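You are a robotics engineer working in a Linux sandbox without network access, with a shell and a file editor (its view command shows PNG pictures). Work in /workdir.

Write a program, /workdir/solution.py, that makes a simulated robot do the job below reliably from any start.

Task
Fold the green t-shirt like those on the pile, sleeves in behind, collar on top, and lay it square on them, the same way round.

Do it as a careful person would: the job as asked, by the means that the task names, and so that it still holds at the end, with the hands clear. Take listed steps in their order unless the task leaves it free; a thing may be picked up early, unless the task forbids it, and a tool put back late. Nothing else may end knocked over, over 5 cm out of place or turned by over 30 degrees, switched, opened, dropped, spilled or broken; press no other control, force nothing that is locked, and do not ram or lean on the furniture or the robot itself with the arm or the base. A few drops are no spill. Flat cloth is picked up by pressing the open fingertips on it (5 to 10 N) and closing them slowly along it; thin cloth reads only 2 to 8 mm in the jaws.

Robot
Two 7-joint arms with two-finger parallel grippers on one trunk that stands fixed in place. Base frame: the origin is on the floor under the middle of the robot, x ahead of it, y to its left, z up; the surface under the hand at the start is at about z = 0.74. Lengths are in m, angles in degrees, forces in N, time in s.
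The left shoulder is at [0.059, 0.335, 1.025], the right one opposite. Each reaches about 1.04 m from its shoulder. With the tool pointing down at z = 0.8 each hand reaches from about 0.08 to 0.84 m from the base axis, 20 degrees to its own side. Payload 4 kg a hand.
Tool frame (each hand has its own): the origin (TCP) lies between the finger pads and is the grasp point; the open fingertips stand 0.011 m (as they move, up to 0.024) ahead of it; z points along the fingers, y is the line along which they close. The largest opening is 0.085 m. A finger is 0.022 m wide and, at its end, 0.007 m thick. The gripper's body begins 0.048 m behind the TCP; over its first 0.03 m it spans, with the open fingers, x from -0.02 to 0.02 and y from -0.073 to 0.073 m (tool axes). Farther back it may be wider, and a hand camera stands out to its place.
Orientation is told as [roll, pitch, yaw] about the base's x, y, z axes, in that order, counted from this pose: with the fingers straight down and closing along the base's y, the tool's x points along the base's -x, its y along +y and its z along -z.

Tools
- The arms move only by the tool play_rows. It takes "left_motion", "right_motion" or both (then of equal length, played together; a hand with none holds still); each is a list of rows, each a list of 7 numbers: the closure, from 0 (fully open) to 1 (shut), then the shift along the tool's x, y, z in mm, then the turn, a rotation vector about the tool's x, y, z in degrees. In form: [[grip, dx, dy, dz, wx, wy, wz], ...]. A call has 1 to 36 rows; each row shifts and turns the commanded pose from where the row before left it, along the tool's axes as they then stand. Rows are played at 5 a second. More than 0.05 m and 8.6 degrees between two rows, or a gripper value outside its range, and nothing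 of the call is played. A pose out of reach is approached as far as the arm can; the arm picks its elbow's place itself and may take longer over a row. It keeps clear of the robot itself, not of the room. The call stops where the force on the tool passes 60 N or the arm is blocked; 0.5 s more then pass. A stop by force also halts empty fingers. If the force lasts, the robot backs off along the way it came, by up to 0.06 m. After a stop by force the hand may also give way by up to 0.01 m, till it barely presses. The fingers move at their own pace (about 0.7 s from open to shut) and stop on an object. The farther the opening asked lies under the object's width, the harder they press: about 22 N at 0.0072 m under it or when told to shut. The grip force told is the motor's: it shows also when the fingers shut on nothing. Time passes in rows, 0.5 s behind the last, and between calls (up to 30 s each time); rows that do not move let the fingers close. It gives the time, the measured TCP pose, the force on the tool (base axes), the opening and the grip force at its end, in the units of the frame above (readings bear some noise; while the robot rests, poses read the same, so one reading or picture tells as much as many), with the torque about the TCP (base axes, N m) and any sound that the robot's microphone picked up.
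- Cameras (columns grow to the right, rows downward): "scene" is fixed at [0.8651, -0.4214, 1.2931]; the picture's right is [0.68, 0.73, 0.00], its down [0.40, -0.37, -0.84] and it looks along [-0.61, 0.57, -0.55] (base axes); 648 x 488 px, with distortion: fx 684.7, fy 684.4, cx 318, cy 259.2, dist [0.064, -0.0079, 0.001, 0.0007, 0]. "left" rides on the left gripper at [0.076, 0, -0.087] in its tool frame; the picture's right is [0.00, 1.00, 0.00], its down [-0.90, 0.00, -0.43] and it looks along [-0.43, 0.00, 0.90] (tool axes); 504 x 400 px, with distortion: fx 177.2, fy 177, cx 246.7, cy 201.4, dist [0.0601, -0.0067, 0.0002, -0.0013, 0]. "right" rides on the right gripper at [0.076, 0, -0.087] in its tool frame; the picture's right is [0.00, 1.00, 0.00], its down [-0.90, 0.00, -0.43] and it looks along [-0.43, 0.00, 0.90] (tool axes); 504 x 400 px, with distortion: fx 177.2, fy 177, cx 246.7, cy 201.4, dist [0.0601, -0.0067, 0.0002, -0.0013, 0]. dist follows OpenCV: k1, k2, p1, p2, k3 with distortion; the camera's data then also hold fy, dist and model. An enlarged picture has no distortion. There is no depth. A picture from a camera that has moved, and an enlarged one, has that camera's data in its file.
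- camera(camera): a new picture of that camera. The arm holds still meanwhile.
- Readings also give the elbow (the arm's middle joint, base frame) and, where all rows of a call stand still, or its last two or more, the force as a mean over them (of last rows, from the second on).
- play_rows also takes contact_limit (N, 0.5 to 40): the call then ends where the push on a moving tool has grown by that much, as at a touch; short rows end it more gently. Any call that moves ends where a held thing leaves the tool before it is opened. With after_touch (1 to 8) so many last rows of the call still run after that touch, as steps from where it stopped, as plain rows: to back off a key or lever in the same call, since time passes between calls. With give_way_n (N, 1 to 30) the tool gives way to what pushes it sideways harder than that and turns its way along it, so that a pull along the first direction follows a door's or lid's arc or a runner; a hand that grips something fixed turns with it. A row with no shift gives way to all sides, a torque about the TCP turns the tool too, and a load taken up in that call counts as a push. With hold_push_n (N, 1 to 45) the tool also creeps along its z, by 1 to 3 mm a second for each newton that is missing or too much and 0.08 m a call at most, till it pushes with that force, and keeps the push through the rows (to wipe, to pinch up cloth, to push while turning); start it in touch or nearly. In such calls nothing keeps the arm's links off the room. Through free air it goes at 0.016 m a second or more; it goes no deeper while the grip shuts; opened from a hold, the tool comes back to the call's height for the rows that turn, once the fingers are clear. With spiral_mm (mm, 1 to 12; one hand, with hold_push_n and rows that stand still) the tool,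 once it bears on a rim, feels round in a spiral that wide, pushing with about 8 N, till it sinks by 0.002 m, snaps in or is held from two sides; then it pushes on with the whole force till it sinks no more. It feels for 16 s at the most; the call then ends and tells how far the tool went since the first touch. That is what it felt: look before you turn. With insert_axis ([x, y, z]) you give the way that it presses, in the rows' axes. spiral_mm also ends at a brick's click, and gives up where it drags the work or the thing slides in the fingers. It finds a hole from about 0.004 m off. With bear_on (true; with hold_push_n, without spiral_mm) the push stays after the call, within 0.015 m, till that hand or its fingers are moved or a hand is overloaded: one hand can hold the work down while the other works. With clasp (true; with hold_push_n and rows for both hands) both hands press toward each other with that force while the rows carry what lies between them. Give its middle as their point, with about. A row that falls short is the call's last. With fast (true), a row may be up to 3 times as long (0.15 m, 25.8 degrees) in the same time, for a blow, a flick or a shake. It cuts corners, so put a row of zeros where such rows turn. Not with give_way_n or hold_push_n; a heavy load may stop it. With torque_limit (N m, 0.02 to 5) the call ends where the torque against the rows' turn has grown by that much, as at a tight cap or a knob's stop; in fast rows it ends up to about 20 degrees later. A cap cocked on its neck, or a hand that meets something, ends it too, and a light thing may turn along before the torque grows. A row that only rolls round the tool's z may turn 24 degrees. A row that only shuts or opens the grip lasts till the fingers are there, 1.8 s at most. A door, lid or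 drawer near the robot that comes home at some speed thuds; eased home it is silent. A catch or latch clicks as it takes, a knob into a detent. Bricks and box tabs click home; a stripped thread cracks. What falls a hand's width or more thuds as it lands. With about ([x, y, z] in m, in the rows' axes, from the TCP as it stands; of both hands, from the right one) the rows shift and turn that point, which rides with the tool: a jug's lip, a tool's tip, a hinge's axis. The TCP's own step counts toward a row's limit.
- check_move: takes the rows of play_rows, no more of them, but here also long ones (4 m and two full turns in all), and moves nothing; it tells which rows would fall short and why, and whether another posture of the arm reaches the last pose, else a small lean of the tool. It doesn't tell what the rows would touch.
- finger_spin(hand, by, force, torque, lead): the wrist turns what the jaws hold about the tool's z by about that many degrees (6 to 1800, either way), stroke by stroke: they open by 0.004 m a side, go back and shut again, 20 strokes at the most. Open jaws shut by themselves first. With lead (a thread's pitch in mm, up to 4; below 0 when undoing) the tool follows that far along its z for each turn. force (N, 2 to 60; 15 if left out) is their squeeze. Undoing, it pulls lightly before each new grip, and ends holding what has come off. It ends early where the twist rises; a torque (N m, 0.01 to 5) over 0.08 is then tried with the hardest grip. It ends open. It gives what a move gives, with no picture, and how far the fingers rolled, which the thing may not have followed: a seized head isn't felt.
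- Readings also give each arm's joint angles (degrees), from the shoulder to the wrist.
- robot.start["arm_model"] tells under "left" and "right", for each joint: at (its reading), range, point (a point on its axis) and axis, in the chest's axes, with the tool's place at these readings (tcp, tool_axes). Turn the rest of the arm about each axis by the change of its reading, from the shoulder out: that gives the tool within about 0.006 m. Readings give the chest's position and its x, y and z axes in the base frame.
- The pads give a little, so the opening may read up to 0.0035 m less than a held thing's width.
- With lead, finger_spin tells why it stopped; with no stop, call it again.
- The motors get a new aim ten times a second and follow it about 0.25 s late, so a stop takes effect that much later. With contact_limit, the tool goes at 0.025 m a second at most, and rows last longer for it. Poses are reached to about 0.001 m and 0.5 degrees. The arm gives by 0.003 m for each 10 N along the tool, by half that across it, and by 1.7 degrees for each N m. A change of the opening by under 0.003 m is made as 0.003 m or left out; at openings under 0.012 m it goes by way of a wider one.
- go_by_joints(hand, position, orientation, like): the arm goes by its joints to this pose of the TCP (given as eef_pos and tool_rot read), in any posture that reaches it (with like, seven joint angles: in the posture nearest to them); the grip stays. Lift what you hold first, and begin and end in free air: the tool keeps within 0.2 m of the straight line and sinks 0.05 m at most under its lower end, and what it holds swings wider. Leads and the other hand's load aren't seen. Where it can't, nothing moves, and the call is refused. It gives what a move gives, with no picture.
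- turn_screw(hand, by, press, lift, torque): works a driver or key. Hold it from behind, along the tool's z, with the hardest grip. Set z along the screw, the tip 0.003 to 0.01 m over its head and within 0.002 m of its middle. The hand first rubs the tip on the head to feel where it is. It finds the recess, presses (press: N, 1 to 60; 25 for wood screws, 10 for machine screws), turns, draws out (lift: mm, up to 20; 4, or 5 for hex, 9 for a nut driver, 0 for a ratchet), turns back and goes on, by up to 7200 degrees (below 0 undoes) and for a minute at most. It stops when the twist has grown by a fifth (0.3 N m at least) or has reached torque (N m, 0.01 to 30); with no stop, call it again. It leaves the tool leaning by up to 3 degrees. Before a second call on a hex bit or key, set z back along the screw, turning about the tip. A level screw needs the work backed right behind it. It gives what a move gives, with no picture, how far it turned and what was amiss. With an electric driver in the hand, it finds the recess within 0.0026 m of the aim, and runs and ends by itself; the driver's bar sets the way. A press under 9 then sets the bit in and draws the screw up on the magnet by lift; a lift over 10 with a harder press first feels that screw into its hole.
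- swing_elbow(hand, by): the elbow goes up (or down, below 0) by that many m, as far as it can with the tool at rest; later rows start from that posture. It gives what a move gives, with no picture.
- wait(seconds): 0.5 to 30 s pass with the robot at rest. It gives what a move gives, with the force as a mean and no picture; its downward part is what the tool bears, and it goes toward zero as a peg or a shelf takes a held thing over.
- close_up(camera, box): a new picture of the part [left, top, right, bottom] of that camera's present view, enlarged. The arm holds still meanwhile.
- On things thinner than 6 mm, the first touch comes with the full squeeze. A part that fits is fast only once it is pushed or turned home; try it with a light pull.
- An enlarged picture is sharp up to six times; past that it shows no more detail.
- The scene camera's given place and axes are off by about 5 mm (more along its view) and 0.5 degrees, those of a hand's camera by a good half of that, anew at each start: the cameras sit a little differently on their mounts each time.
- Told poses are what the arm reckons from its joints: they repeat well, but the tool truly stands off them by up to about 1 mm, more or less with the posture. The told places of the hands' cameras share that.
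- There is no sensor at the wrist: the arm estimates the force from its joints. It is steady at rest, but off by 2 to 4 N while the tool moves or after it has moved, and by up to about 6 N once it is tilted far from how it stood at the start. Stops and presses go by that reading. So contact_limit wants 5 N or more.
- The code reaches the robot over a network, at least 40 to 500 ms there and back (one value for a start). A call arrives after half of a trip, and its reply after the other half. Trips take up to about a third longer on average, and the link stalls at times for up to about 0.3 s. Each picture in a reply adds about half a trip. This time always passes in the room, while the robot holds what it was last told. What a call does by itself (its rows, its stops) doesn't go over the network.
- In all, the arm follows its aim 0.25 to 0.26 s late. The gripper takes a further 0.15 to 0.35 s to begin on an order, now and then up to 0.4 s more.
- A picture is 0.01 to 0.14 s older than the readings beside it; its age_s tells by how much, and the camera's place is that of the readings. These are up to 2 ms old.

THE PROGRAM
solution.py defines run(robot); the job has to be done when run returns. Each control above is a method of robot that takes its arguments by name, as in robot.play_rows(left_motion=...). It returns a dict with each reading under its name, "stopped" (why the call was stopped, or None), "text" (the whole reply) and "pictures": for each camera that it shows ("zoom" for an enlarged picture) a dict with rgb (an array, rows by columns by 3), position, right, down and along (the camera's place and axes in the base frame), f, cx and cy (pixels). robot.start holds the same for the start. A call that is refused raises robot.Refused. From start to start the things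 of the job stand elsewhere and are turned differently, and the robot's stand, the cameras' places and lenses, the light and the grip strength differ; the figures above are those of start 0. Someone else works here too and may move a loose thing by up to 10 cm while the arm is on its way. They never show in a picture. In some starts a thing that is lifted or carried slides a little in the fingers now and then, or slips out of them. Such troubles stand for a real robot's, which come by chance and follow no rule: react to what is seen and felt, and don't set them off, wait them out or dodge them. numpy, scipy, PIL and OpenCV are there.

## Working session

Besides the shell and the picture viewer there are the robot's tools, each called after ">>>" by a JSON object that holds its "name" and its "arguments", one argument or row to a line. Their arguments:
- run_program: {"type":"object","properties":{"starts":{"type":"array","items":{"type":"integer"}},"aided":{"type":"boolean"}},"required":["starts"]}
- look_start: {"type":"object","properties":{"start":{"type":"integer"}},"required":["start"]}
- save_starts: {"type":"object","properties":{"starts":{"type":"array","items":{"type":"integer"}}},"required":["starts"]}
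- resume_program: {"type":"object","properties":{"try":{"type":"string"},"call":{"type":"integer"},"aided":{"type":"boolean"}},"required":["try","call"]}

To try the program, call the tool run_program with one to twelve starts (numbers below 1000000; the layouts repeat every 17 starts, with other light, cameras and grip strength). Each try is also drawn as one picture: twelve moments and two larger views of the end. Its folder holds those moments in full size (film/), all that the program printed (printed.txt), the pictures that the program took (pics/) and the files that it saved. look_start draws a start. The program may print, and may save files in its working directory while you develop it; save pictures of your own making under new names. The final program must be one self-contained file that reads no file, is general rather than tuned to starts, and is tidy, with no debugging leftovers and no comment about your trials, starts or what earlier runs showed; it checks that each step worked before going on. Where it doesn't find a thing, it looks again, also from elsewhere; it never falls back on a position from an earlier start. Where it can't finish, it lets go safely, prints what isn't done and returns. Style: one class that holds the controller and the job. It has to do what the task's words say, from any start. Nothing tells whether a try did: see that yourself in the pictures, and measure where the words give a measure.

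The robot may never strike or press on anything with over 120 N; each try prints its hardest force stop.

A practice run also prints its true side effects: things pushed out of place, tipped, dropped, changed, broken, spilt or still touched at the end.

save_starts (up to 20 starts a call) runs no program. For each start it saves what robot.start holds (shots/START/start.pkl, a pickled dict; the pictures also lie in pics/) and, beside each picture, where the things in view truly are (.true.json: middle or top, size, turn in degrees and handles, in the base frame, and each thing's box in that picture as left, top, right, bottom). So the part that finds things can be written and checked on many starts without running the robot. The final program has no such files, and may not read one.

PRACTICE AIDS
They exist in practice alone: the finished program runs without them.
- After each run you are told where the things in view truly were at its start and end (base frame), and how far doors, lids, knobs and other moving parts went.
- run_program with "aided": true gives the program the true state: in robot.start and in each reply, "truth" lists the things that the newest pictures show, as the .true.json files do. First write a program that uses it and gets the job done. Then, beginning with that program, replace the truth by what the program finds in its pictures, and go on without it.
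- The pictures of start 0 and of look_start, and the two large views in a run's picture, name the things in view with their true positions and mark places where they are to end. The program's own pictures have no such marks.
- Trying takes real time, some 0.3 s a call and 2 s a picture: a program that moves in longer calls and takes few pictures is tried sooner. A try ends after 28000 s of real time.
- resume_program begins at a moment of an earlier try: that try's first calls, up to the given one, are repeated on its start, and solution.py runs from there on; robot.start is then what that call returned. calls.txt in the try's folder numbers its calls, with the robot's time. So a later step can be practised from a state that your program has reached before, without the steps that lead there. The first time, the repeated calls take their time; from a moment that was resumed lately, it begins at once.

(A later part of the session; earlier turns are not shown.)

View /workdir/pics/z.png

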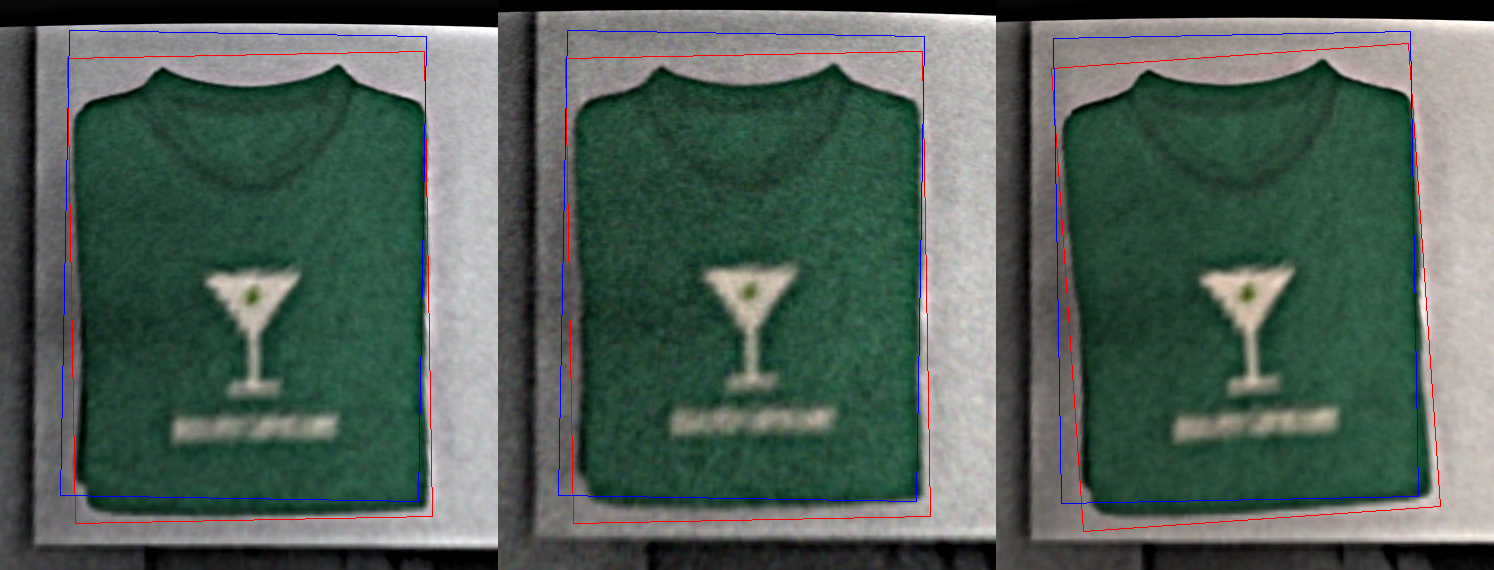

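```bash
cd /workdir && wc -l src/main.py && cat src/main.py
```

```text
755 src/main.py
"""Fold a t-shirt with two arms and lay it square on the pile.

The shirt is hung from its hem corners and turned half round in two quarter turns, spread out
face down, folded at both sides and at the hem, and turned over on to the pile by its last fold.
"""
from contextlib import suppress

import cv2
import numpy as np
from scipy.spatial.transform import Rotation

HANDS = ("left", "right")
SIDE = {"left": 1.0, "right": -1.0}
SHOULDER = {hand: np.array([0.059, 0.335 * SIDE[hand], 1.025]) for hand in HANDS}
UPPER_ARM, FOREARM, WRIST_TO_TIP, TCP_TO_TIP = 0.421, 0.314, 0.334, 0.024
TOOL_DOWN = np.diag([-1.0, 1.0, -1.0])
FULL_OPENING = 0.085

TABLE = 0.74
LOOK_HEIGHT = 1.146
TURN_X, NEAREST_X = 0.61, 0.248
CELL = 0.002
GRID_X, GRID_Y = np.meshgrid(np.arange(0.1, 1.1, CELL), np.arange(-0.7, 0.8, CELL), indexing="ij")

SHIRT_LENGTH, HEM_SPAN, SLEEVE_SPAN = 0.645, 0.455, 0.58
CARRY_SPAN = 0.17
TOLERANCE = 0.025


class ShirtFolder:
    """A pose is [x, y, z, yaw, lean_x, lean_y, grip]: the place of the shut fingertips, the turn
    about the vertical, the way and the degrees that the tool points off the vertical, the closure.
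    A look that finds nothing raises LookupError, a step that goes wrong RuntimeError."""

    def __init__(self, robot):
        self.robot = robot
        self.state = robot.start
        self.aim = {hand: self.measured(hand) for hand in HANDS}
        self.shirt = self.pile = None
        self.wall = self.left_limit = self.right_limit = None
        self.collar_x = self.middle = None

    # ------------------------------------------------------------------ geometry

    @staticmethod
    def unit(degrees):
        return np.array([np.cos(np.radians(degrees)), np.sin(np.radians(degrees))])

    @staticmethod
    def bearing(vector):
        return np.degrees(np.arctan2(vector[1], vector[0]))

    @staticmethod
    def wrapped(degrees, period=360):
        return (degrees + period / 2) % period - period / 2

    @staticmethod
    def axes(pose):
        lean = Rotation.from_rotvec([pose[5], -pose[4], 0.0], degrees=True)
        return (lean * Rotation.from_euler("z", pose[3], degrees=True)).as_matrix() @ TOOL_DOWN

    def slant(self, axes, yaw_near):
        """The yaw and lean of a pose with these tool axes."""
        along = axes[:, 2]
        lean = np.degrees(np.arccos(np.clip(-along[2], -1, 1))) * self.unit(self.bearing(along))
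        upright = Rotation.from_rotvec([-lean[1], lean[0], 0.0], degrees=True).as_matrix() @ axes
        return np.array([yaw_near + self.wrapped(self.bearing(-upright[:, 0]) - yaw_near), *lean])

    def turned(self, vector, degrees):
        cos, sin = self.unit(degrees)
        return np.array([cos * vector[0] - sin * vector[1], sin * vector[0] + cos * vector[1]])

    # ------------------------------------------------------------------ arms

    def tool(self, hand):
        turn = Rotation.from_euler("xyz", self.state[hand + "_tool_rot"], degrees=True)
        return np.array(self.state[hand + "_eef_pos"], float), turn.as_matrix() @ TOOL_DOWN

    def measured(self, hand):
        tcp, axes = self.tool(hand)
        yaw = self.bearing(tcp - SHOULDER[hand]) + SIDE[hand] * (180 - self.state[hand + "_joint angles"][6])
        opening = self.state[hand + "_grip_width"]
        return np.array([*(tcp + TCP_TO_TIP * axes[:, 2]), *self.slant(axes, yaw),
                         1.0 if opening < 0.02 else self.closure(opening)])

    @staticmethod
    def closure(opening):
        return max(0.0, 1 - opening / FULL_OPENING)

    def pose(self, hand, xy, z, yaw=None, lean=(0, 0), grip=None):
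        now = self.aim[hand]
        return np.array([xy[0], xy[1], z, now[3] if yaw is None else yaw, *lean, now[6] if grip is None else grip])

    def within_reach(self, hand, pose, toward=None):
        """The pose with its lean changed as far as the arm needs to get there."""
        way = self.unit(self.bearing(pose[:3] - SHOULDER[hand]) if toward is None else toward)
        extra = np.arange(-30, 90.0, 0.5)
        leans = pose[4:6] + extra[:, None] * way
        tilt = np.radians(np.linalg.norm(leans, axis=1, keepdims=True)) + 1e-9
        along = np.hstack([np.radians(leans) / tilt * np.sin(tilt), -np.cos(tilt)])
        wrist = pose[:3] - WRIST_TO_TIP * along - SHOULDER[hand]
        span = np.linalg.norm(wrist, axis=1)
        bend = np.arccos(np.clip((FOREARM ** 2 + span ** 2 - UPPER_ARM ** 2) / (2 * FOREARM * span), -1, 1))
        rise = np.arcsin(wrist[:, 2] / span) - bend
        level = wrist[:, :2] / np.linalg.norm(wrist[:, :2], axis=1, keepdims=True)
        forearm = np.column_stack([level * np.cos(rise)[:, None], np.sin(rise)])
        wrist_angle = np.degrees(np.arccos(np.clip((forearm * along).sum(axis=1), -1, 1)))
        miss = np.abs(span - np.clip(span, 0.28, 0.718)) + np.maximum(wrist_angle - 100, 0) / 200
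        return np.array([*pose[:4], *leans[np.argmin(miss + 1e-5 * np.abs(extra))], pose[6]])

    def track(self, start, goal, step, least):
        """Evenly spaced poses from start to goal, as few as the limits of a row allow."""
        shares = np.linspace(0, 1, 25)
        dense = {hand: np.array([self.within_reach(hand, start[hand] + share * (goal[hand] - start[hand]))
                                 for share in shares]) for hand in goal}
        effort = np.full(len(shares) - 1, 1e-6)
        for poses in dense.values():
            change = np.diff(poses, axis=0)
            effort = np.maximum(effort, np.linalg.norm(change[:, :3], axis=1) / step)
            effort = np.maximum(effort, np.linalg.norm(change[:, 3:6], axis=1) / 8.0)
        spent = np.r_[0, np.cumsum(effort)]
        marks = np.linspace(0, spent[-1], max(least, int(np.ceil(spent[-1]))) + 1)[1:]
        return [{hand: np.array([np.interp(mark, spent, column) for column in dense[hand].T]) for hand in goal}
                for mark in marks]

    def rows(self, hand, poses):
        tcp, axes = self.tool(hand)
        rows = []
        for pose in poses:
            wanted = self.axes(pose)
            shift = axes.T @ (pose[:3] - TCP_TO_TIP * wanted[:, 2] - tcp)
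            turn = Rotation.from_matrix(axes.T @ wanted).as_rotvec(degrees=True)
            shift *= 0.0495 / max(np.linalg.norm(shift), 0.0495)
            turn *= 8.5 / max(np.linalg.norm(turn), 8.5)
            rows.append([float(np.clip(pose[6], 0, 1)), *(1000 * shift).tolist(), *turn.tolist()])
            tcp, axes = tcp + axes @ shift, axes @ Rotation.from_rotvec(turn, degrees=True).as_matrix()
        return rows

    def move(self, *ways, **options):
        """Go through the ways. Each holds a pose per hand, and maybe 'step' (m a row) or 'rows'."""
        hands = [hand for hand in HANDS if any(hand in way for way in ways)]
        goal = {hand: self.aim[hand] for hand in hands}
        path = []
        for way in ways:
            start, goal = goal, {hand: way.get(hand, goal[hand]) for hand in hands}
            path += self.track(start, goal, way.get("step", 0.045), way.get("rows", 1))
        for first in range(0, len(path), 36):
            part = path[first:first + 36]
            motions = {hand + "_motion": self.rows(hand, [poses[hand] for poses in part]) for hand in hands}
            self.state = self.robot.play_rows(**motions, **options)
            short = max(np.linalg.norm(self.measured(hand)[:3] - part[-1][hand][:3]) for hand in hands)
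            if options or self.state["stopped"] or short > 0.02:
                for hand in hands:
                    self.aim[hand] = np.r_[self.measured(hand)[:6], part[-1][hand][6]]
                if not options:
                    raise RuntimeError(self.state["stopped"] or "an arm fell short of its way")
                return
        self.aim.update(goal)

    def joints(self, hand, pose, swing):
        """The joint angles for a pose, with the elbow swung outward from its highest place by that angle."""
        mirror = np.diag([1.0, SIDE[hand], 1.0])
        tool = mirror @ self.axes(pose) @ mirror
        wrist = mirror @ (pose[:3] - SHOULDER[hand]) - WRIST_TO_TIP * tool[:, 2]
        span = np.linalg.norm(wrist)
        lift = np.arccos(np.clip((UPPER_ARM ** 2 + span ** 2 - FOREARM ** 2) / (2 * UPPER_ARM * span), -1, 1))
        hinge = np.cross([0, 0, 1], wrist)
        hinge = Rotation.from_rotvec(-swing * wrist / span, degrees=True).apply(hinge / np.linalg.norm(hinge))
        upper = Rotation.from_rotvec(-lift * hinge).apply(wrist / span)
        shoulder = Rotation.from_matrix(np.column_stack([np.cross(hinge, upper), hinge, upper]))
        elbow = np.degrees(np.arccos(np.clip(upper @ (wrist - UPPER_ARM * upper) / FOREARM, -1, 1)))
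        hand_turn = (shoulder * Rotation.from_euler("y", elbow, degrees=True)).inv() * Rotation.from_matrix(tool)
        first, last = (turn.as_euler("ZYZ", degrees=True) for turn in (shoulder, hand_turn))
        return np.r_[-first[0], first[1:], elbow, last[:2], self.wrapped(last[2] + 180)]

    def set_elbow(self, hand, swing=5):
        """Rows let the posture drift; this puts it right while the hand stays in free air."""
        pose = self.within_reach(hand, self.aim[hand])
        like = self.joints(hand, pose, swing)
        if np.abs(like - self.state[hand + "_joint angles"]).max() > 20:
            axes = self.axes(pose)
            with suppress(self.robot.Refused):
                self.state = self.robot.go_by_joints(
                    hand=hand, position=(pose[:3] - TCP_TO_TIP * axes[:, 2]).tolist(), like=like.tolist(),
                    orientation=Rotation.from_matrix(axes @ TOOL_DOWN).as_euler("xyz", degrees=True).tolist())

    def shifted(self, hands, by=(0, 0, 0), grip=None, **pace):
        """A way that takes the hands on by the same shift."""
        way = {hand: self.aim[hand] + np.r_[by, 0, 0, 0, 0] for hand in hands}
        if grip is not None:
            for pose in way.values():
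                pose[6] = grip
        return {**way, **pace}

    def pair(self, centre, z, turn, span, yaws, **pace):
        """A way with the hands a span apart, their line turned from the left-right one."""
        half = self.unit(90 + turn) * span / 2
        return {**{hand: self.pose(hand, np.add(centre, SIDE[hand] * half), z, yaws[hand] + turn) for hand in HANDS},
                **pace}

    # ------------------------------------------------------------------ handling cloth

    def grasp(self, hand, xy, closing, opening, lean=0.0, yaw=None, toward=None, dip=0.0):
        """The pose with both open fingertips on the table round xy, closing along that bearing.
        The finger at that bearing stands lower than the other by the dip."""
        outward = self.bearing(xy - SHOULDER[hand][:2]) if toward is None else toward
        toward = outward + self.wrapped(closing + 90 - outward, 180)
        camera_up = toward + 180 * SIDE[hand]
        yaw = camera_up if yaw is None else yaw + self.wrapped(camera_up - yaw, 180)
        lean = lean * self.unit(toward) - np.degrees(np.arcsin(dip / opening)) * self.unit(closing)
        pose = self.pose(hand, xy, TABLE, yaw, lean, self.closure(opening))
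        pose = self.within_reach(hand, pose, toward)
        tilt = np.radians(np.linalg.norm(pose[4:6]))
        pose[:3] += 0.010 * np.r_[np.sin(tilt) * self.unit(toward), np.sin(tilt)]
        return pose

    @staticmethod
    def above(grasps, height, **pace):
        return {**{hand: pose + [0, 0, height, 0, 0, 0, 0] for hand, pose in grasps.items()}, **pace}

    def holds(self, hand):
        return self.aim[hand][6] > 0.99 and self.state[hand + "_grip_width"] > 0.001

    def check_hold(self, hands=HANDS):
        for hand in hands:
            if not self.holds(hand):
                raise RuntimeError(f"the {hand} hand holds no cloth")

    def pinch(self, grasps, inward, sweeps=None, clearance=0.006, push=7):
        """Press the open fingertips on the cloth and close them, shifting each hand by its sweep.
        A hand that comes up empty tries again a little farther inward."""
        for _ in range(4):
            self.move(self.above(grasps, 0.05), self.above(grasps, clearance, step=0.025))
            shut = self.shifted(grasps, grip=1.0, rows=3)
            for hand in grasps if sweeps else ():
                shut[hand][:2] += sweeps[hand]
            self.move(self.shifted(grasps, rows=3), shut, hold_push_n=push)
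            grasps = {hand: pose + np.r_[0.011 * inward[hand], np.zeros(5)]
                      for hand, pose in grasps.items() if not self.holds(hand)}
            if not grasps:
                return
            self.move(self.shifted(grasps, (0, 0, 0.03)))
        self.check_hold(grasps)

    def let_go(self, hands=HANDS, onward=(0, 0), rise=0.01):
        """Open the fingers and brush the cloth that stood between them over."""
        grip = self.closure(0.035)
        self.move(self.shifted(hands, grip=grip), self.shifted(hands, (*onward, rise), grip, step=0.015),
                  self.shifted(hands, (*onward, 0.08), grip, step=0.03))

    def turn_flap(self, marks, outward, ends, rise, arch, slanted=False):
        """Carry the pinched flap over the fold line, which passes through each hand's mark, while
        each hand turns to its end's yaw and lean. It comes down steeply, or else slanted.
        If the cloth slips from one hand, the other still finishes."""
        ways = []
        for share in np.linspace(0, 1, 11)[1:]:
            done = (1 - np.cos(np.pi * share)) / 2
            way = {"step": 0.035}
            for hand, mark in marks.items():
                pose = self.aim[hand]
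                radius = (pose[:2] - mark) @ outward
                lift = rise * share + arch * radius * np.sin(np.pi * (done if slanted else share))
                way[hand] = pose + np.r_[-2 * radius * done * outward, lift, done * (ends[hand] - pose[3:6]), 0]
            ways.append(way)
        for _ in marks:
            holding = [hand for hand in marks if self.holds(hand)]
            try:
                self.move(*ways)
                break
            except RuntimeError:
                if all(map(self.holds, holding)):
                    raise
                left = [sum(np.linalg.norm(way[hand][:3] - self.aim[hand][:3]) for hand in marks) for way in ways]
                ways = ways[int(np.argmin(left)):]

    def withdraw(self):
        """Set down what the hands hold on the free part of the table, open them and lift them clear."""
        with suppress(RuntimeError, self.robot.Refused):
            centre = np.mean([self.aim[hand][:3] for hand in HANDS], axis=0)
            if any(map(self.holds, HANDS)) and centre[2] > TABLE + 0.04:
                places = {hand: self.aim[hand][:2] - centre[:2] + self.middle for hand in HANDS}
                self.move(*[{hand: self.pose(hand, places[hand], z) for hand in HANDS}
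                            for z in (centre[2] + 0.01, TABLE + 0.04)])
        with suppress(RuntimeError, self.robot.Refused):
< truncated lines 287-512 >
...(*ways)
        self.let_go()
        self.look_at_shirt((x, y + 0.12))

    def spread(self):
        """Take the hem corners with the other hands, turn on, and lay the shirt out with its collar near."""
        corners = {hand: self.corner(self.shirt, (-0.7 * SIDE[hand], 1)) for hand in HANDS}
        if abs(np.linalg.norm(corners["left"] - corners["right"]) - HEM_SPAN) > 0.1:
            raise RuntimeError("the hem's corners do not lie free")
        grasps = {"left": self.grasp("left", corners["left"] + (0.015, -0.014), 15, 0.045, yaw=285),
                  "right": self.grasp("right", corners["right"] + (-0.016, -0.014), 145, 0.045)}
        yaws = {hand: grasps[hand][3] - 90 for hand in HANDS}
        self.move({"left": self.pose("left", grasps["left"][:2] + (0, 0.1), 0.95, 200),
                   "right": self.pose("right", (0.65, grasps["right"][1] - 0.2), 0.95, -120)}, self.above(grasps, 0.1))
        self.pinch(grasps, {"left": self.unit(-45), "right": self.unit(-135)})
        span = np.linalg.norm(self.aim["left"][:2] - self.aim["right"][:2]) + 0.005
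        top, y, high = TABLE + SHIRT_LENGTH + 0.015, self.middle[1], np.array([TURN_X, 0.03])
        ways = [self.pair((TURN_X, self.heap_y() + shift), TABLE + height, 90, span - 0.01, yaws)
                for shift, height in ((0.03, 0.3), (0.0, 0.46), (0.0, 0.66))]
        for way in ways:
            way["left"][4:6] = 30 * self.unit(-70)
        self.move(self.shifted(HANDS, (0, 0, 0.05), step=0.02), *ways)
        self.check_hold()
        self.move(*[self.pair(high + share * ((0.5, y) - high), top, 90 - 90 * share, span - 0.01, yaws)
                    for share in np.linspace(0, 1, 7)],
                  self.pair((NEAREST_X + 0.05, y), top, 0, span, yaws, step=0.035),
                  self.pair((NEAREST_X, y), top, 0, span, yaws, rows=4))
        self.check_hold()
        hem = self.collar_x + 0.625
        self.move(*[self.pair((x, y), TABLE + height, 0, span, yaws) for x, height in
                    ((NEAREST_X + 0.03, 0.595), (hem - 0.31, 0.3), (hem - 0.045, 0.04), (hem, 0.015))])
        self.check_hold()
        self.let_go()
        self.look_at_shirt()
        if abs(self.body()[2] - HEM_SPAN) > 0.07 or abs(np.ptp(self.shirt[:, 0]) - SHIRT_LENGTH) > 0.1:
            raise RuntimeError("the shirt does not lie spread out")

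    def smooth_sleeves(self):
        """Where a shoulder falls short because its sleeve lies in pleats, stroke that sleeve outward."""
        for _ in range(2):
            middle, along, _ = self.body()
            starts, ends = {}, {}
            for hand in HANDS:
                outward = self.turned(along, 90 * SIDE[hand])
                neck = middle - self.edge_at(self.shirt, middle, -along, -0.11 * SIDE[hand]) * along
                if ((self.shirt - neck) @ (outward - along)).max() < 0.18:
                    start = self.sleeve_tip(outward, along) - 0.013 * outward + 0.004 * along
                    for places, xy in ((starts, start), (ends, neck + 0.3 * outward + 0.105 * along)):
                        xy[1] = np.clip(xy[1], self.right_limit + 0.02, self.left_limit - 0.03)
                        places[hand] = self.pose(hand, xy, TABLE, 60 * SIDE[hand], grip=1.0)
            if not starts:
                return
            self.move(self.above(starts, 0.15), self.above(starts, 0.04), self.above(starts, 0.009, step=0.02))
            self.move(self.shifted(starts, rows=4), self.above(ends, 0.009, step=0.008), hold_push_n=6)
            self.move(self.shifted(starts, (0, 0, 0.15)))
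            self.look_at_shirt()

    # ------------------------------------------------------------------ folding

    def aside(self, far):
        """A way that parts the hands above the shirt, with the hand `far` over its hem end."""
        places = {hand: (0.7, 0.2, 0.95) if hand == far else (0.42, 0.15, 0.9) for hand in HANDS}
        return {hand: self.pose(hand, (x, self.middle[1] + y * SIDE[hand]), z) for hand, (x, y, z) in places.items()}

    def fold_flap(self, far, hands, middle, along):
        """Fold the side of the hand `far` in: that hand takes the hem corner, the other the sleeve."""
        near, side = HANDS[far == "left"], SIDE[far]
        outward, askew = self.turned(along, 90 * side), 50 * side
        corner = (self.corner(self.shirt, outward + along) - middle) @ outward
        hem = middle + (self.edge_at(self.shirt, middle, along, side * (corner - 0.022)) - 0.022) * along
        hem += (self.edge_at(self.shirt, hem - 0.008 * along, outward) - 0.023) * outward
        tip = self.sleeve_tip(outward, along)
        limit = self.left_limit - 0.055 if far == "left" else self.right_limit + 0.042
        reach = (tip - middle) @ outward
        sleeve = middle + (reach - max(0.026, side * (tip[1] - limit))) * outward
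        sleeve -= (self.edge_at(self.shirt, sleeve, -along) - 0.032) * along

        held, openings = {far: hem, near: sleeve}, {far: 0.036, near: 0.042}
        closing = {far: self.bearing(outward), near: self.bearing(outward) + askew}
        leans = {far: np.interp(side * sleeve[1], (0.12, 0.42), (35, 45)),
                 near: np.interp(side * sleeve[1], (0.12, 0.42), (20, 50))}
        sweeps = {hand: -openings[hand] / 2 * self.unit(closing[hand]) for hand in hands}
        grasps = {hand: self.grasp(hand, held[hand] - sweeps[hand], closing[hand], openings[hand], leans[hand])
                  for hand in hands}
        waiting = {**self.aside(far), **self.above(grasps, 0.1)}
        if near in hands:
            waiting[near][:2] -= 0.28 * outward
            waiting[near][4:6] *= 0.3
        self.move(waiting)
        self.set_elbow(far, 60)
        self.set_elbow(near, 35)
        self.move(self.above(grasps, 0.06))
        self.pinch(grasps, {hand: -outward for hand in hands}, sweeps, push=9)

        allowance = {far: -0.022, near: np.interp(reach, (0.3, 0.35), (0.018, 0.03))}
        marks = {hand: middle + (self.pile["width"] / 2 + allowance[hand]) * outward for hand in hands}
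        ends = {far: self.aim[far][3:6], near: np.r_[self.aim[near][3] - 2 * askew, 0.3 * self.aim[near][4:6]]}
        self.turn_flap(marks, outward, ends, 0.012, 0.65)
        for hand in sorted(hands, key=near.__eq__):
            if hand == near:
                self.draw_in(far, middle, along)
            self.let_go([hand], -0.025 * outward)
            self.move({hand: self.aside(far)[hand]})

    def draw_in(self, far, middle, along):
        """The hand `far` looks at the fold, while the other draws the sleeve on till the shoulder is narrow enough."""
        near, side = HANDS[far == "left"], SIDE[far]
        outward = self.turned(along, 90 * side)
        collar = middle + ((self.shirt - middle) @ along).min() * along
        for _ in range(3):
            shirt = self.shirt_in(self.survey((self.collar_x + 0.3, self.middle[1]), [far]), middle)
            edges = [self.edge_at(shirt, collar + down * along, outward) for down in (0.07, 0.11, 0.15, 0.19)]
            excess = np.mean(edges) - self.pile["width"] / 2
            if excess < 0.003 or not self.holds(near):
                return
            pull = -min(2 * excess + 0.004, 0.035) * outward
            self.move(self.shifted([near], (*pull / 2, 0.015), rows=2), self.shifted([near], (*pull, 0), rows=2))

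    def fold_side(self, far, middle, along):
        """Fold one side in to the pile's width, and again whatever part of it still lies out."""
        for attempt in range(4):
            out = (self.shirt - middle) @ self.turned(along, 90 * SIDE[far]) - self.pile["width"] / 2
            by_hem = self.shirt[:, 0] > self.shirt[:, 0].min() + SHIRT_LENGTH / 2
            hands = [hand for hand in HANDS if out[by_hem == (hand == far)].max() > 0.06]
            if not hands:
                return
            if attempt < 3:
                self.fold_flap(far, hands, middle, along)
                self.look_at_shirt()
        raise RuntimeError(f"the {far} side does not stay folded in")

    def fold_sides(self):
        middle, along, _ = self.body()
        right = self.turned(along, -90)
        edge = self.edge_at(self.shirt, middle, right)
        self.fold_side("left", middle, along)
        self.fold_side("right", middle + (self.edge_at(self.shirt, middle, right) - edge) * right, along)

    def fold_hem(self):
        """Fold the hem of the narrow strip up toward the collar, to the pile's length."""
        strip = self.shirt
        middle, along, _ = self.sides(strip, strip[:, 0].min() + 0.08, strip[:, 0].max() - 0.06)
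        inside = min(self.edge_at(strip, middle, along, aside) for aside in np.linspace(-0.08, 0.08, 9)) - 0.026
        inside = min(inside, self.wall - 0.051 - middle[0])
        grasps, sweeps = {}, {}
        for hand in HANDS:
            held = middle + inside * along + 0.07 * SIDE[hand] * self.turned(along, 90)
            depth = min(self.edge_at(strip, middle, along, 0.09 * SIDE[hand]) - inside, self.wall - 0.028 - held[0])
            for askew in range(15, 60, 5):
                closing = self.bearing(along) + askew * SIDE[hand]
                opening = min((depth + 0.012) / self.unit(askew)[0], 0.075)
                sweeps[hand] = -opening / 2 * self.unit(closing)
                grasps[hand] = self.grasp(hand, held - sweeps[hand], closing, opening,
                                          toward=closing - 90 * SIDE[hand], dip=0.01)
                if np.linalg.norm(grasps[hand][4:6]) < 50:
                    break
        self.move(self.above(grasps, 0.12))
        self.pinch(grasps, {hand: -along for hand in HANDS}, sweeps, 0.012, push=9)
        mark = middle + (((strip - middle) @ along).min() + self.pile["length"] + 0.003) * along
        ends = {hand: np.array([80 * SIDE[hand], -8, -38 * SIDE[hand]]) for hand in HANDS}
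        self.turn_flap({hand: mark for hand in HANDS}, along, ends, 0.018, 0.55, slanted=True)
        self.let_go(HANDS, -0.025 * along)
        self.look_at_shirt((self.collar_x + 0.2, self.middle[1]), TABLE + 0.015)
        if abs(self.outline(self.shirt)["length"] - self.pile["length"]) > 0.07:
            raise RuntimeError("the hem does not stay folded up")

    # ------------------------------------------------------------------ stacking

    def carrying(self, centre, z, turn, dip=0, **pace):
        """A way with both hands on the fold. They keep their roll against it, so that it stays
        straight, and pitch about it as far as the right arm needs to get there."""
        way = self.pair(centre, z, turn, CARRY_SPAN, {"left": 90, "right": -90}, **pace)
        for pitch in range(0, 90, 2):
            axes = {hand: Rotation.from_euler("ZY", (turn, dip - share * pitch), degrees=True).as_matrix()
                    @ self.axes([0, 0, 0, way[hand][3] - turn, 0, roll])
                    for hand, share, roll in (("left", 0.35, 0), ("right", 1, 38))}
            if np.linalg.norm(way["right"][:3] - WRIST_TO_TIP * axes["right"][:, 2] - SHOULDER["right"]) < 0.716:
                break
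        for hand in HANDS:
            way[hand][3:6] = self.slant(axes[hand], way[hand][3])
        return way

    def lift_by_fold(self):
        """Pinch the hem fold from both faces and raise it till the shirt hangs free. Gives its hanging length."""
        packet = self.outline(self.shirt)
        centre, along, turn = packet["centre"], packet["along"], self.bearing(packet["along"])
        reach = min(self.edge_at(self.shirt, centre, along, side * CARRY_SPAN / 2) for side in (1, -1))
        opening, held = 0.051, centre + (reach - 0.033) * along
        way = self.carrying(held + opening / 2 * along, TABLE + 0.005, turn, 8)
        grasps = {hand: np.r_[way[hand][:6], self.closure(opening)] for hand in HANDS}
        self.move({hand: grasps[hand] + [0, 0.08 * SIDE[hand], 0.15, 0, 0, 0, 0] for hand in HANDS})
        self.pinch(grasps, {hand: -along for hand in HANDS}, {hand: -opening / 2 * along for hand in HANDS}, 0.012)
        hang = packet["length"] / 2 + reach - 0.008
        heights = ((0.085, TABLE + 0.2), (0.19, TABLE + hang), (0.19, self.pile["top"] + hang + 0.035))
        self.move(self.carrying(held, TABLE + 0.05, turn, step=0.015),
                  *[self.carrying(held - back * along, z, turn) for back, z in heights])
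        self.check_hold()
        return hang

    def stack(self):
        """Lay the folded shirt on the pile, collar first, so that it turns face up."""
        self.measure_pile()
        hang = self.lift_by_fold()
        centre, along, top = self.pile["centre"], self.pile["along"], self.pile["top"]
        turn, high = self.bearing(along), top + hang + 0.035
        end = centre - (hang / 2 - 0.013) * along
        beyond = end + (hang + 0.04) * along
        self.move(self.carrying(beyond - (0.15, 0.22), high, turn, step=0.03),
                  self.carrying(beyond - 0.02 * along, high, turn, step=0.025),
                  self.carrying(beyond, high, turn, rows=3))
        self.check_hold()
        self.move(*[self.carrying(end + (share * hang + 0.015) * along, top + share * hang + 0.018, turn, step=0.025)
                    for share in np.linspace(0.95, 0.1, 6)], self.carrying(end, top + 0.023, turn, step=0.015))
        self.let_go(HANDS, -0.035 * along, 0.004)
        self.move({"left": self.pose("left", centre, 1.0), "right": self.pose("right", (0.45, -0.1), 1.0)})

    def check_stack(self):
        """The pile has to be higher now, and its edges where they were."""
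        before = self.pile
        self.measure_pile()
        after = self.pile
        if after["top"] < before["top"] + 0.005:
            raise RuntimeError("the shirt is not on the pile")
        shift = self.turned(after["centre"] - before["centre"], -self.bearing(before["along"]))
        growth = np.array([after[size] - before[size] for size in ("length", "width")])
        if (np.abs(shift) + growth / 2).max() > TOLERANCE:
            raise RuntimeError("the shirt stands out over the pile's edges")

    def work(self):
        steps = [("finding the shirt and the pile", self.find_things), ("turning the shirt", self.quarter_turn),
                 ("measuring the pile", self.measure_pile), ("spreading the shirt face down", self.spread),
                 ("smoothing its sleeves", self.smooth_sleeves), ("folding its sides in", self.fold_sides),
                 ("folding its hem up", self.fold_hem), ("laying it on the pile", self.stack),
                 ("having it square on the pile", self.check_stack)]
        for number, (_, step) in enumerate(steps):
            try:
                step()
            except (LookupError, RuntimeError, ValueError, self.robot.Refused) as fault:
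                self.withdraw()
                print(f"Stopped: {fault}. Not done: {', '.join(name for name, _ in steps[number:])}.")
                return
        print("The shirt lies folded on the pile.")


def run(robot):
    ShirtFolder(robot).work()
```

```bash
cd /workdir && sed -n 285,515p src/main.py
```

```text
            self.let_go()

    # ------------------------------------------------------------------ eyes

    def picture(self, hand):
        return self.robot.camera(camera=hand)["pictures"][hand]

    @staticmethod
    def top_view(pictures, z):
        """The plane at height z seen from above, in colours relative to the table's white.
        Each cell comes from the nearest camera that sees it past the fingers; unseen ones are 0."""
        view = np.zeros(GRID_X.shape + (3,), np.float32)
        nearest = np.full(GRID_X.shape, np.inf)
        for picture in pictures:
            rgb = cv2.GaussianBlur(np.asarray(picture["rgb"], np.float32), (0, 0), 0.8)
            brightness = rgb.sum(axis=2)
            rgb /= np.median(rgb[brightness >= np.percentile(brightness, 85)], axis=0)
            rays = np.dstack([GRID_X, GRID_Y, np.full_like(GRID_X, z)]) - picture["position"]
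            depth = np.maximum(rays @ picture["along"], 1e-3)
            x, y = rays @ picture["right"] / depth, rays @ picture["down"] / depth
            k1, k2, p1, p2, k3 = picture.get("dist", np.zeros(5))
            r2 = np.minimum(x * x + y * y, 4.0)
            scale = 1 + k1 * r2 + k2 * r2 ** 2 + k3 * r2 ** 3
            across = picture["f"] * (x * scale + 2 * p1 * x * y + p2 * (r2 + 2 * x * x))
            down = picture.get("fy", picture["f"]) * (y * scale + p1 * (r2 + 2 * y * y) + 2 * p2 * x * y)
            column, row = across + picture["cx"], down + picture["cy"]
            seen = (column > 1) & (column < rgb.shape[1] - 2) & (row > 1) & (row < rgb.shape[0] - 2)
            seen &= (r2 < 3.6) & (down < 0.6 * np.abs(across))
            distance = np.where(seen, np.linalg.norm(rays[..., :2], axis=2), np.inf)
            better = distance < nearest
            view[better] = cv2.remap(rgb, column.astype(np.float32), row.astype(np.float32), cv2.INTER_LINEAR)[better]
            nearest[better] = distance[better]
        return view

    @staticmethod
    def green(view):
        red, green, blue = np.moveaxis(view, 2, 0)
        mask = (green - red > 0.09 * (green + red + 0.25)) & (green > blue) & (green > 0.12)
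        return cv2.morphologyEx(mask.astype(np.uint8), cv2.MORPH_OPEN, np.ones((3, 3), np.uint8))

    def garments(self, view):
        """The filled masks of the green things in view."""
        mask = cv2.morphologyEx(self.green(view), cv2.MORPH_CLOSE, np.ones((3, 3), np.uint8))
        contours, _ = cv2.findContours(mask, cv2.RETR_EXTERNAL, cv2.CHAIN_APPROX_NONE)
        return [cv2.drawContours(np.zeros_like(mask), [contour], 0, 1, -1) > 0
                for contour in contours if cv2.contourArea(contour) * CELL ** 2 > 0.008]

    def garment_at(self, view, xy):
        """The mask of the green thing that lies most about that place."""
        near = np.hypot(GRID_X - xy[0], GRID_Y - xy[1]) < 0.2
        found = [mask for mask in self.garments(view) if (mask & near).any()]
        if not found:
            raise LookupError("no shirt is in sight")
        return max(found, key=lambda mask: (mask & near).sum())

    @staticmethod
    def points(mask):
        return np.column_stack([GRID_X[mask], GRID_Y[mask]])

    @staticmethod
    def corner(points, direction):
        """The tip of the shape in that direction."""
        reach = points @ (np.asarray(direction) / np.linalg.norm(direction))
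        return points[reach > reach.max() - 0.002].mean(axis=0)

    def sides(self, points, first, last):
        """A long shape's middle line (a point on it, its direction) and width between two values of x."""
        xs = np.arange(first, last, 0.01)
        slices = [points[np.abs(points[:, 0] - x) < CELL, 1] for x in xs]
        if len(xs) < 3 or min(map(len, slices)) == 0:
            raise RuntimeError("the shirt has not the shape it should have")
        left, right = np.array([[ys.max(), ys.min()] for ys in slices]).T
        slope, offset = np.polyfit(xs, (left + right) / 2, 1)
        along = self.unit(self.bearing((1, slope)))
        return np.array([xs.mean(), offset + slope * xs.mean()]), along, np.median(left - right) * along[0] + CELL

    def edge_at(self, points, middle, along, aside=0.0):
        """How far the shape reaches along that direction, in a lane that far left of its middle."""
        lane = np.abs((points - middle) @ self.turned(along, 90) - aside) < 0.012
        if not lane.any():
            raise RuntimeError("the shirt has not the shape it should have")
        return ((points[lane] - middle) @ along).max()

    def body(self):
        """The middle line and width of the laid-out shirt between its sleeves and its hem."""
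        collar = self.shirt[:, 0].min()
        return self.sides(self.shirt, collar + 0.32, collar + 0.54)

    def sleeve_tip(self, outward, along):
        return self.corner(self.shirt[self.shirt[:, 0] < self.shirt[:, 0].min() + 0.25], outward - 0.45 * along)

    def outline(self, points):
        """A folded shirt's centre, direction, length and width."""
        middle, along, width = self.sides(points, points[:, 0].min() + 0.04, points[:, 0].max() - 0.07)
        reach = (points - middle) @ along
        near, far = np.percentile(reach, 0.5) - CELL, reach.max()
        return {"centre": middle + (near + far) / 2 * along, "along": along, "length": far - near, "width": width}

    def print_centre(self, view, mask):
        """The middle of the light print on a shirt."""
        inside = cv2.erode(mask.astype(np.uint8), np.ones((15, 15), np.uint8)) > 0
        light = inside & (view[..., 0] > 0.2 + np.median(view[mask, 0]))
        if light.sum() * CELL ** 2 < 0.0005:
            raise LookupError("no printed front shows on top of the pile")
        return self.points(light).mean(axis=0)

    def survey(self, xy, hands=HANDS):
        """Pictures from the hands, each high up to its own side of that place."""
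        self.move({hand: self.pose(hand, (xy[0], xy[1] + 0.2 * SIDE[hand]), LOOK_HEIGHT, 90 * SIDE[hand], grip=1.0)
                   for hand in hands})
        for hand in hands:
            self.set_elbow(hand)
        return [self.picture(hand) for hand in hands]

    def picture_over(self, xy):
        self.move({"left": self.pose("left", (xy[0] - 0.045, xy[1]), LOOK_HEIGHT, 180, grip=1.0)})
        return self.picture("left")

    @staticmethod
    def seek(look, xy):
        """What that look finds about xy. Where it finds nothing, it is repeated from elsewhere."""
        for shift in ((0, 0), (0.06, -0.04)):
            with suppress(LookupError):
                return look(np.add(xy, shift))
        return look(np.add(xy, (-0.04, -0.08)))

    def shirt_in(self, pictures, xy, z=TABLE + 0.006):
        view = self.top_view(pictures, z)
        view[GRID_Y > self.left_limit - 0.008] = 0
        return self.points(self.garment_at(view, xy))

    def look_at_shirt(self, xy=None, z=TABLE + 0.006):
        xy = (self.collar_x + 0.3, self.middle[1]) if xy is None else xy
        self.shirt = self.seek(lambda place: self.shirt_in(self.survey(place), xy, z), xy)

    def look_at_table(self, xy):
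        """Find the shirt, the pile, the table's edges and the free room between the pile and other things."""
        pictures = self.survey(xy)
        centre = self.points(self.garment_at(self.top_view(pictures, TABLE), xy)).mean(axis=0)
        view = self.top_view(pictures + [self.picture_over(centre + (0, 0.3))], TABLE + 0.006)
        found = sorted(self.garments(view), key=np.count_nonzero)[-2:]
        if len(found) < 2:
            raise LookupError("the shirt and the pile are not both in sight")
        shirt, pile = sorted(found, key=lambda mask: GRID_Y[mask].mean())
        self.shirt, self.pile = self.points(shirt), {"centre": self.points(pile).mean(axis=0)}
        centre, xs = self.shirt.mean(axis=0), GRID_X[:, 0]

        lane = np.abs(GRID_Y[0] - centre[1]) < 0.15
        bare = (view.min(axis=2) > 0.55) & (view.min(axis=2) > 0.8 * view.max(axis=2))
        edge = xs[((bare | shirt)[:, lane].mean(axis=1) < 0.5) & (xs < centre[0])].max(initial=xs[0])
        light = np.median(view[:, lane].mean(axis=2), axis=1)
        self.wall = xs[3:-3][np.argmax((light[:-6] - light[6:]) * (xs[3:-3] > self.shirt[:, 0].max()))]
        self.collar_x = max(edge, 0.265)

        covered = cv2.dilate(shirt.astype(np.uint8), np.ones((9, 9), np.uint8)) > 0
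        clutter = (~bare & ~covered & view.any(axis=2)).astype(np.uint8)
        clutter = cv2.morphologyEx(clutter, cv2.MORPH_OPEN, np.ones((7, 7), np.uint8)) > 0
        beside = (GRID_X > self.collar_x + 0.06) & (GRID_X < self.collar_x + 0.25) & (GRID_Y < centre[1])
        left = self.left_limit = np.percentile(GRID_Y[pile], 0.5)
        right = self.right_limit = GRID_Y[clutter & beside].max(initial=left - SLEEVE_SPAN - 0.1)
        self.middle = np.array([max(edge + 0.26, 0.53),
                                min((left + right) / 2 - 0.015, left - SLEEVE_SPAN / 2 - 0.045)])

    def look_at_pile(self, xy):
        """Measure the pile's outline, and its height from how its print shifts between two places of the camera."""
        pictures, marks = [], []
        for aside in (-0.12, 0.0):
            pictures.append(self.picture_over(xy + (0, aside)))
            view = self.top_view(pictures[-1:], TABLE)
            mask = self.garment_at(view, xy + (0, 0.05))
            xy = self.points(mask).mean(axis=0)
            marks.append(self.print_centre(view, mask))
        base = np.subtract(pictures[1]["position"], pictures[0]["position"])[:2]
        shift = (marks[0] - marks[1]) @ base / (base @ base)
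        height = (pictures[1]["position"][2] - TABLE) * shift / (1 + shift)
        mask = self.garment_at(self.top_view(pictures[-1:], TABLE + 0.85 * height), xy)
        self.pile = {**self.outline(self.points(mask)), "top": TABLE + height}

    def find_things(self):
        self.seek(self.look_at_table, (0.52, 0.0))

    def measure_pile(self):
        self.seek(self.look_at_pile, self.pile["centre"])

    # ------------------------------------------------------------------ turning and spreading

    def hem_corners(self, shirt):
        return np.array([self.corner(shirt, (1, SIDE[hand])) for hand in HANDS])

    def reach_for_hem(self, yaws):
        """Bring the hands over the shirt's far corners. Gives the grasps once a look finds them still there."""
        for _ in range(3):
            corners = self.hem_corners(self.shirt)
            turn = self.bearing(corners[0] - corners[1]) - 90
            grasps = {hand: self.grasp(hand, corner - self.turned((0.014, 0.02 * SIDE[hand]), turn), turn, 0.045,
                                       yaw=yaws[hand]) for hand, corner in zip(HANDS, corners)}
            self.move({hand: self.pose(hand, pose, TABLE + 0.2, pose[3], grip=1.0) for hand, pose in grasps.items()})
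            with suppress(LookupError):
                seen = self.shirt_in([self.picture(hand) for hand in HANDS], self.shirt.mean(axis=0))
                if np.abs(self.hem_corners(seen) - corners).max() < 0.03:
                    return grasps
            self.find_things()
        raise RuntimeError("the shirt's hem is not where it was seen")

    def heap_y(self):
        """Where the hanging shirt is let down between its two quarter turns."""
        return max(-0.135, self.right_limit + 0.15)

    def quarter_turn(self):
        """Hang the shirt from its hem corners and set it down with the hem toward the left."""
        yaws = {"left": 270, "right": -90}
        grasps = self.reach_for_hem(yaws)
        self.move(self.above(grasps, 0.12, rows=3))
        self.pinch(grasps, {hand: -self.unit(45 * SIDE[hand]) for hand in HANDS})
        first = (self.aim["left"][1] + self.aim["right"][1]) / 2
        x, y = self.middle[0], self.heap_y()
        top, span = TABLE + SHIRT_LENGTH + 0.01, HEM_SPAN - 0.02
        self.move(self.shifted(HANDS, (0, 0, 0.05), step=0.02), self.pair((TURN_X, first), 1.08, 0, span - 0.01, yaws),
                  *[self.pair((TURN_X, first + share * (y + 0.15 - first)), top, -90 * share, span, yaws)
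                    for share in np.linspace(0, 1, 7)])
        self.check_hold()
        ways = [self.pair((x, y + shift), TABLE + height, -90, span, yaws)
                for shift, height in ((0.13, 0.6), (0.0, 0.46), (0.02, 0.2), (0.2, 0.025), (0.23, 0.012))]
        for way in ways[-2:]:
            way["right"][4:6] = 15 * self.unit(55)
        self.move(*ways)
        self.let_go()
        self.look_at_shirt((x, y + 0.12))

    def spread(self):
        """Take the hem corners with the other hands, turn on, and lay the shirt out with its collar near."""
```

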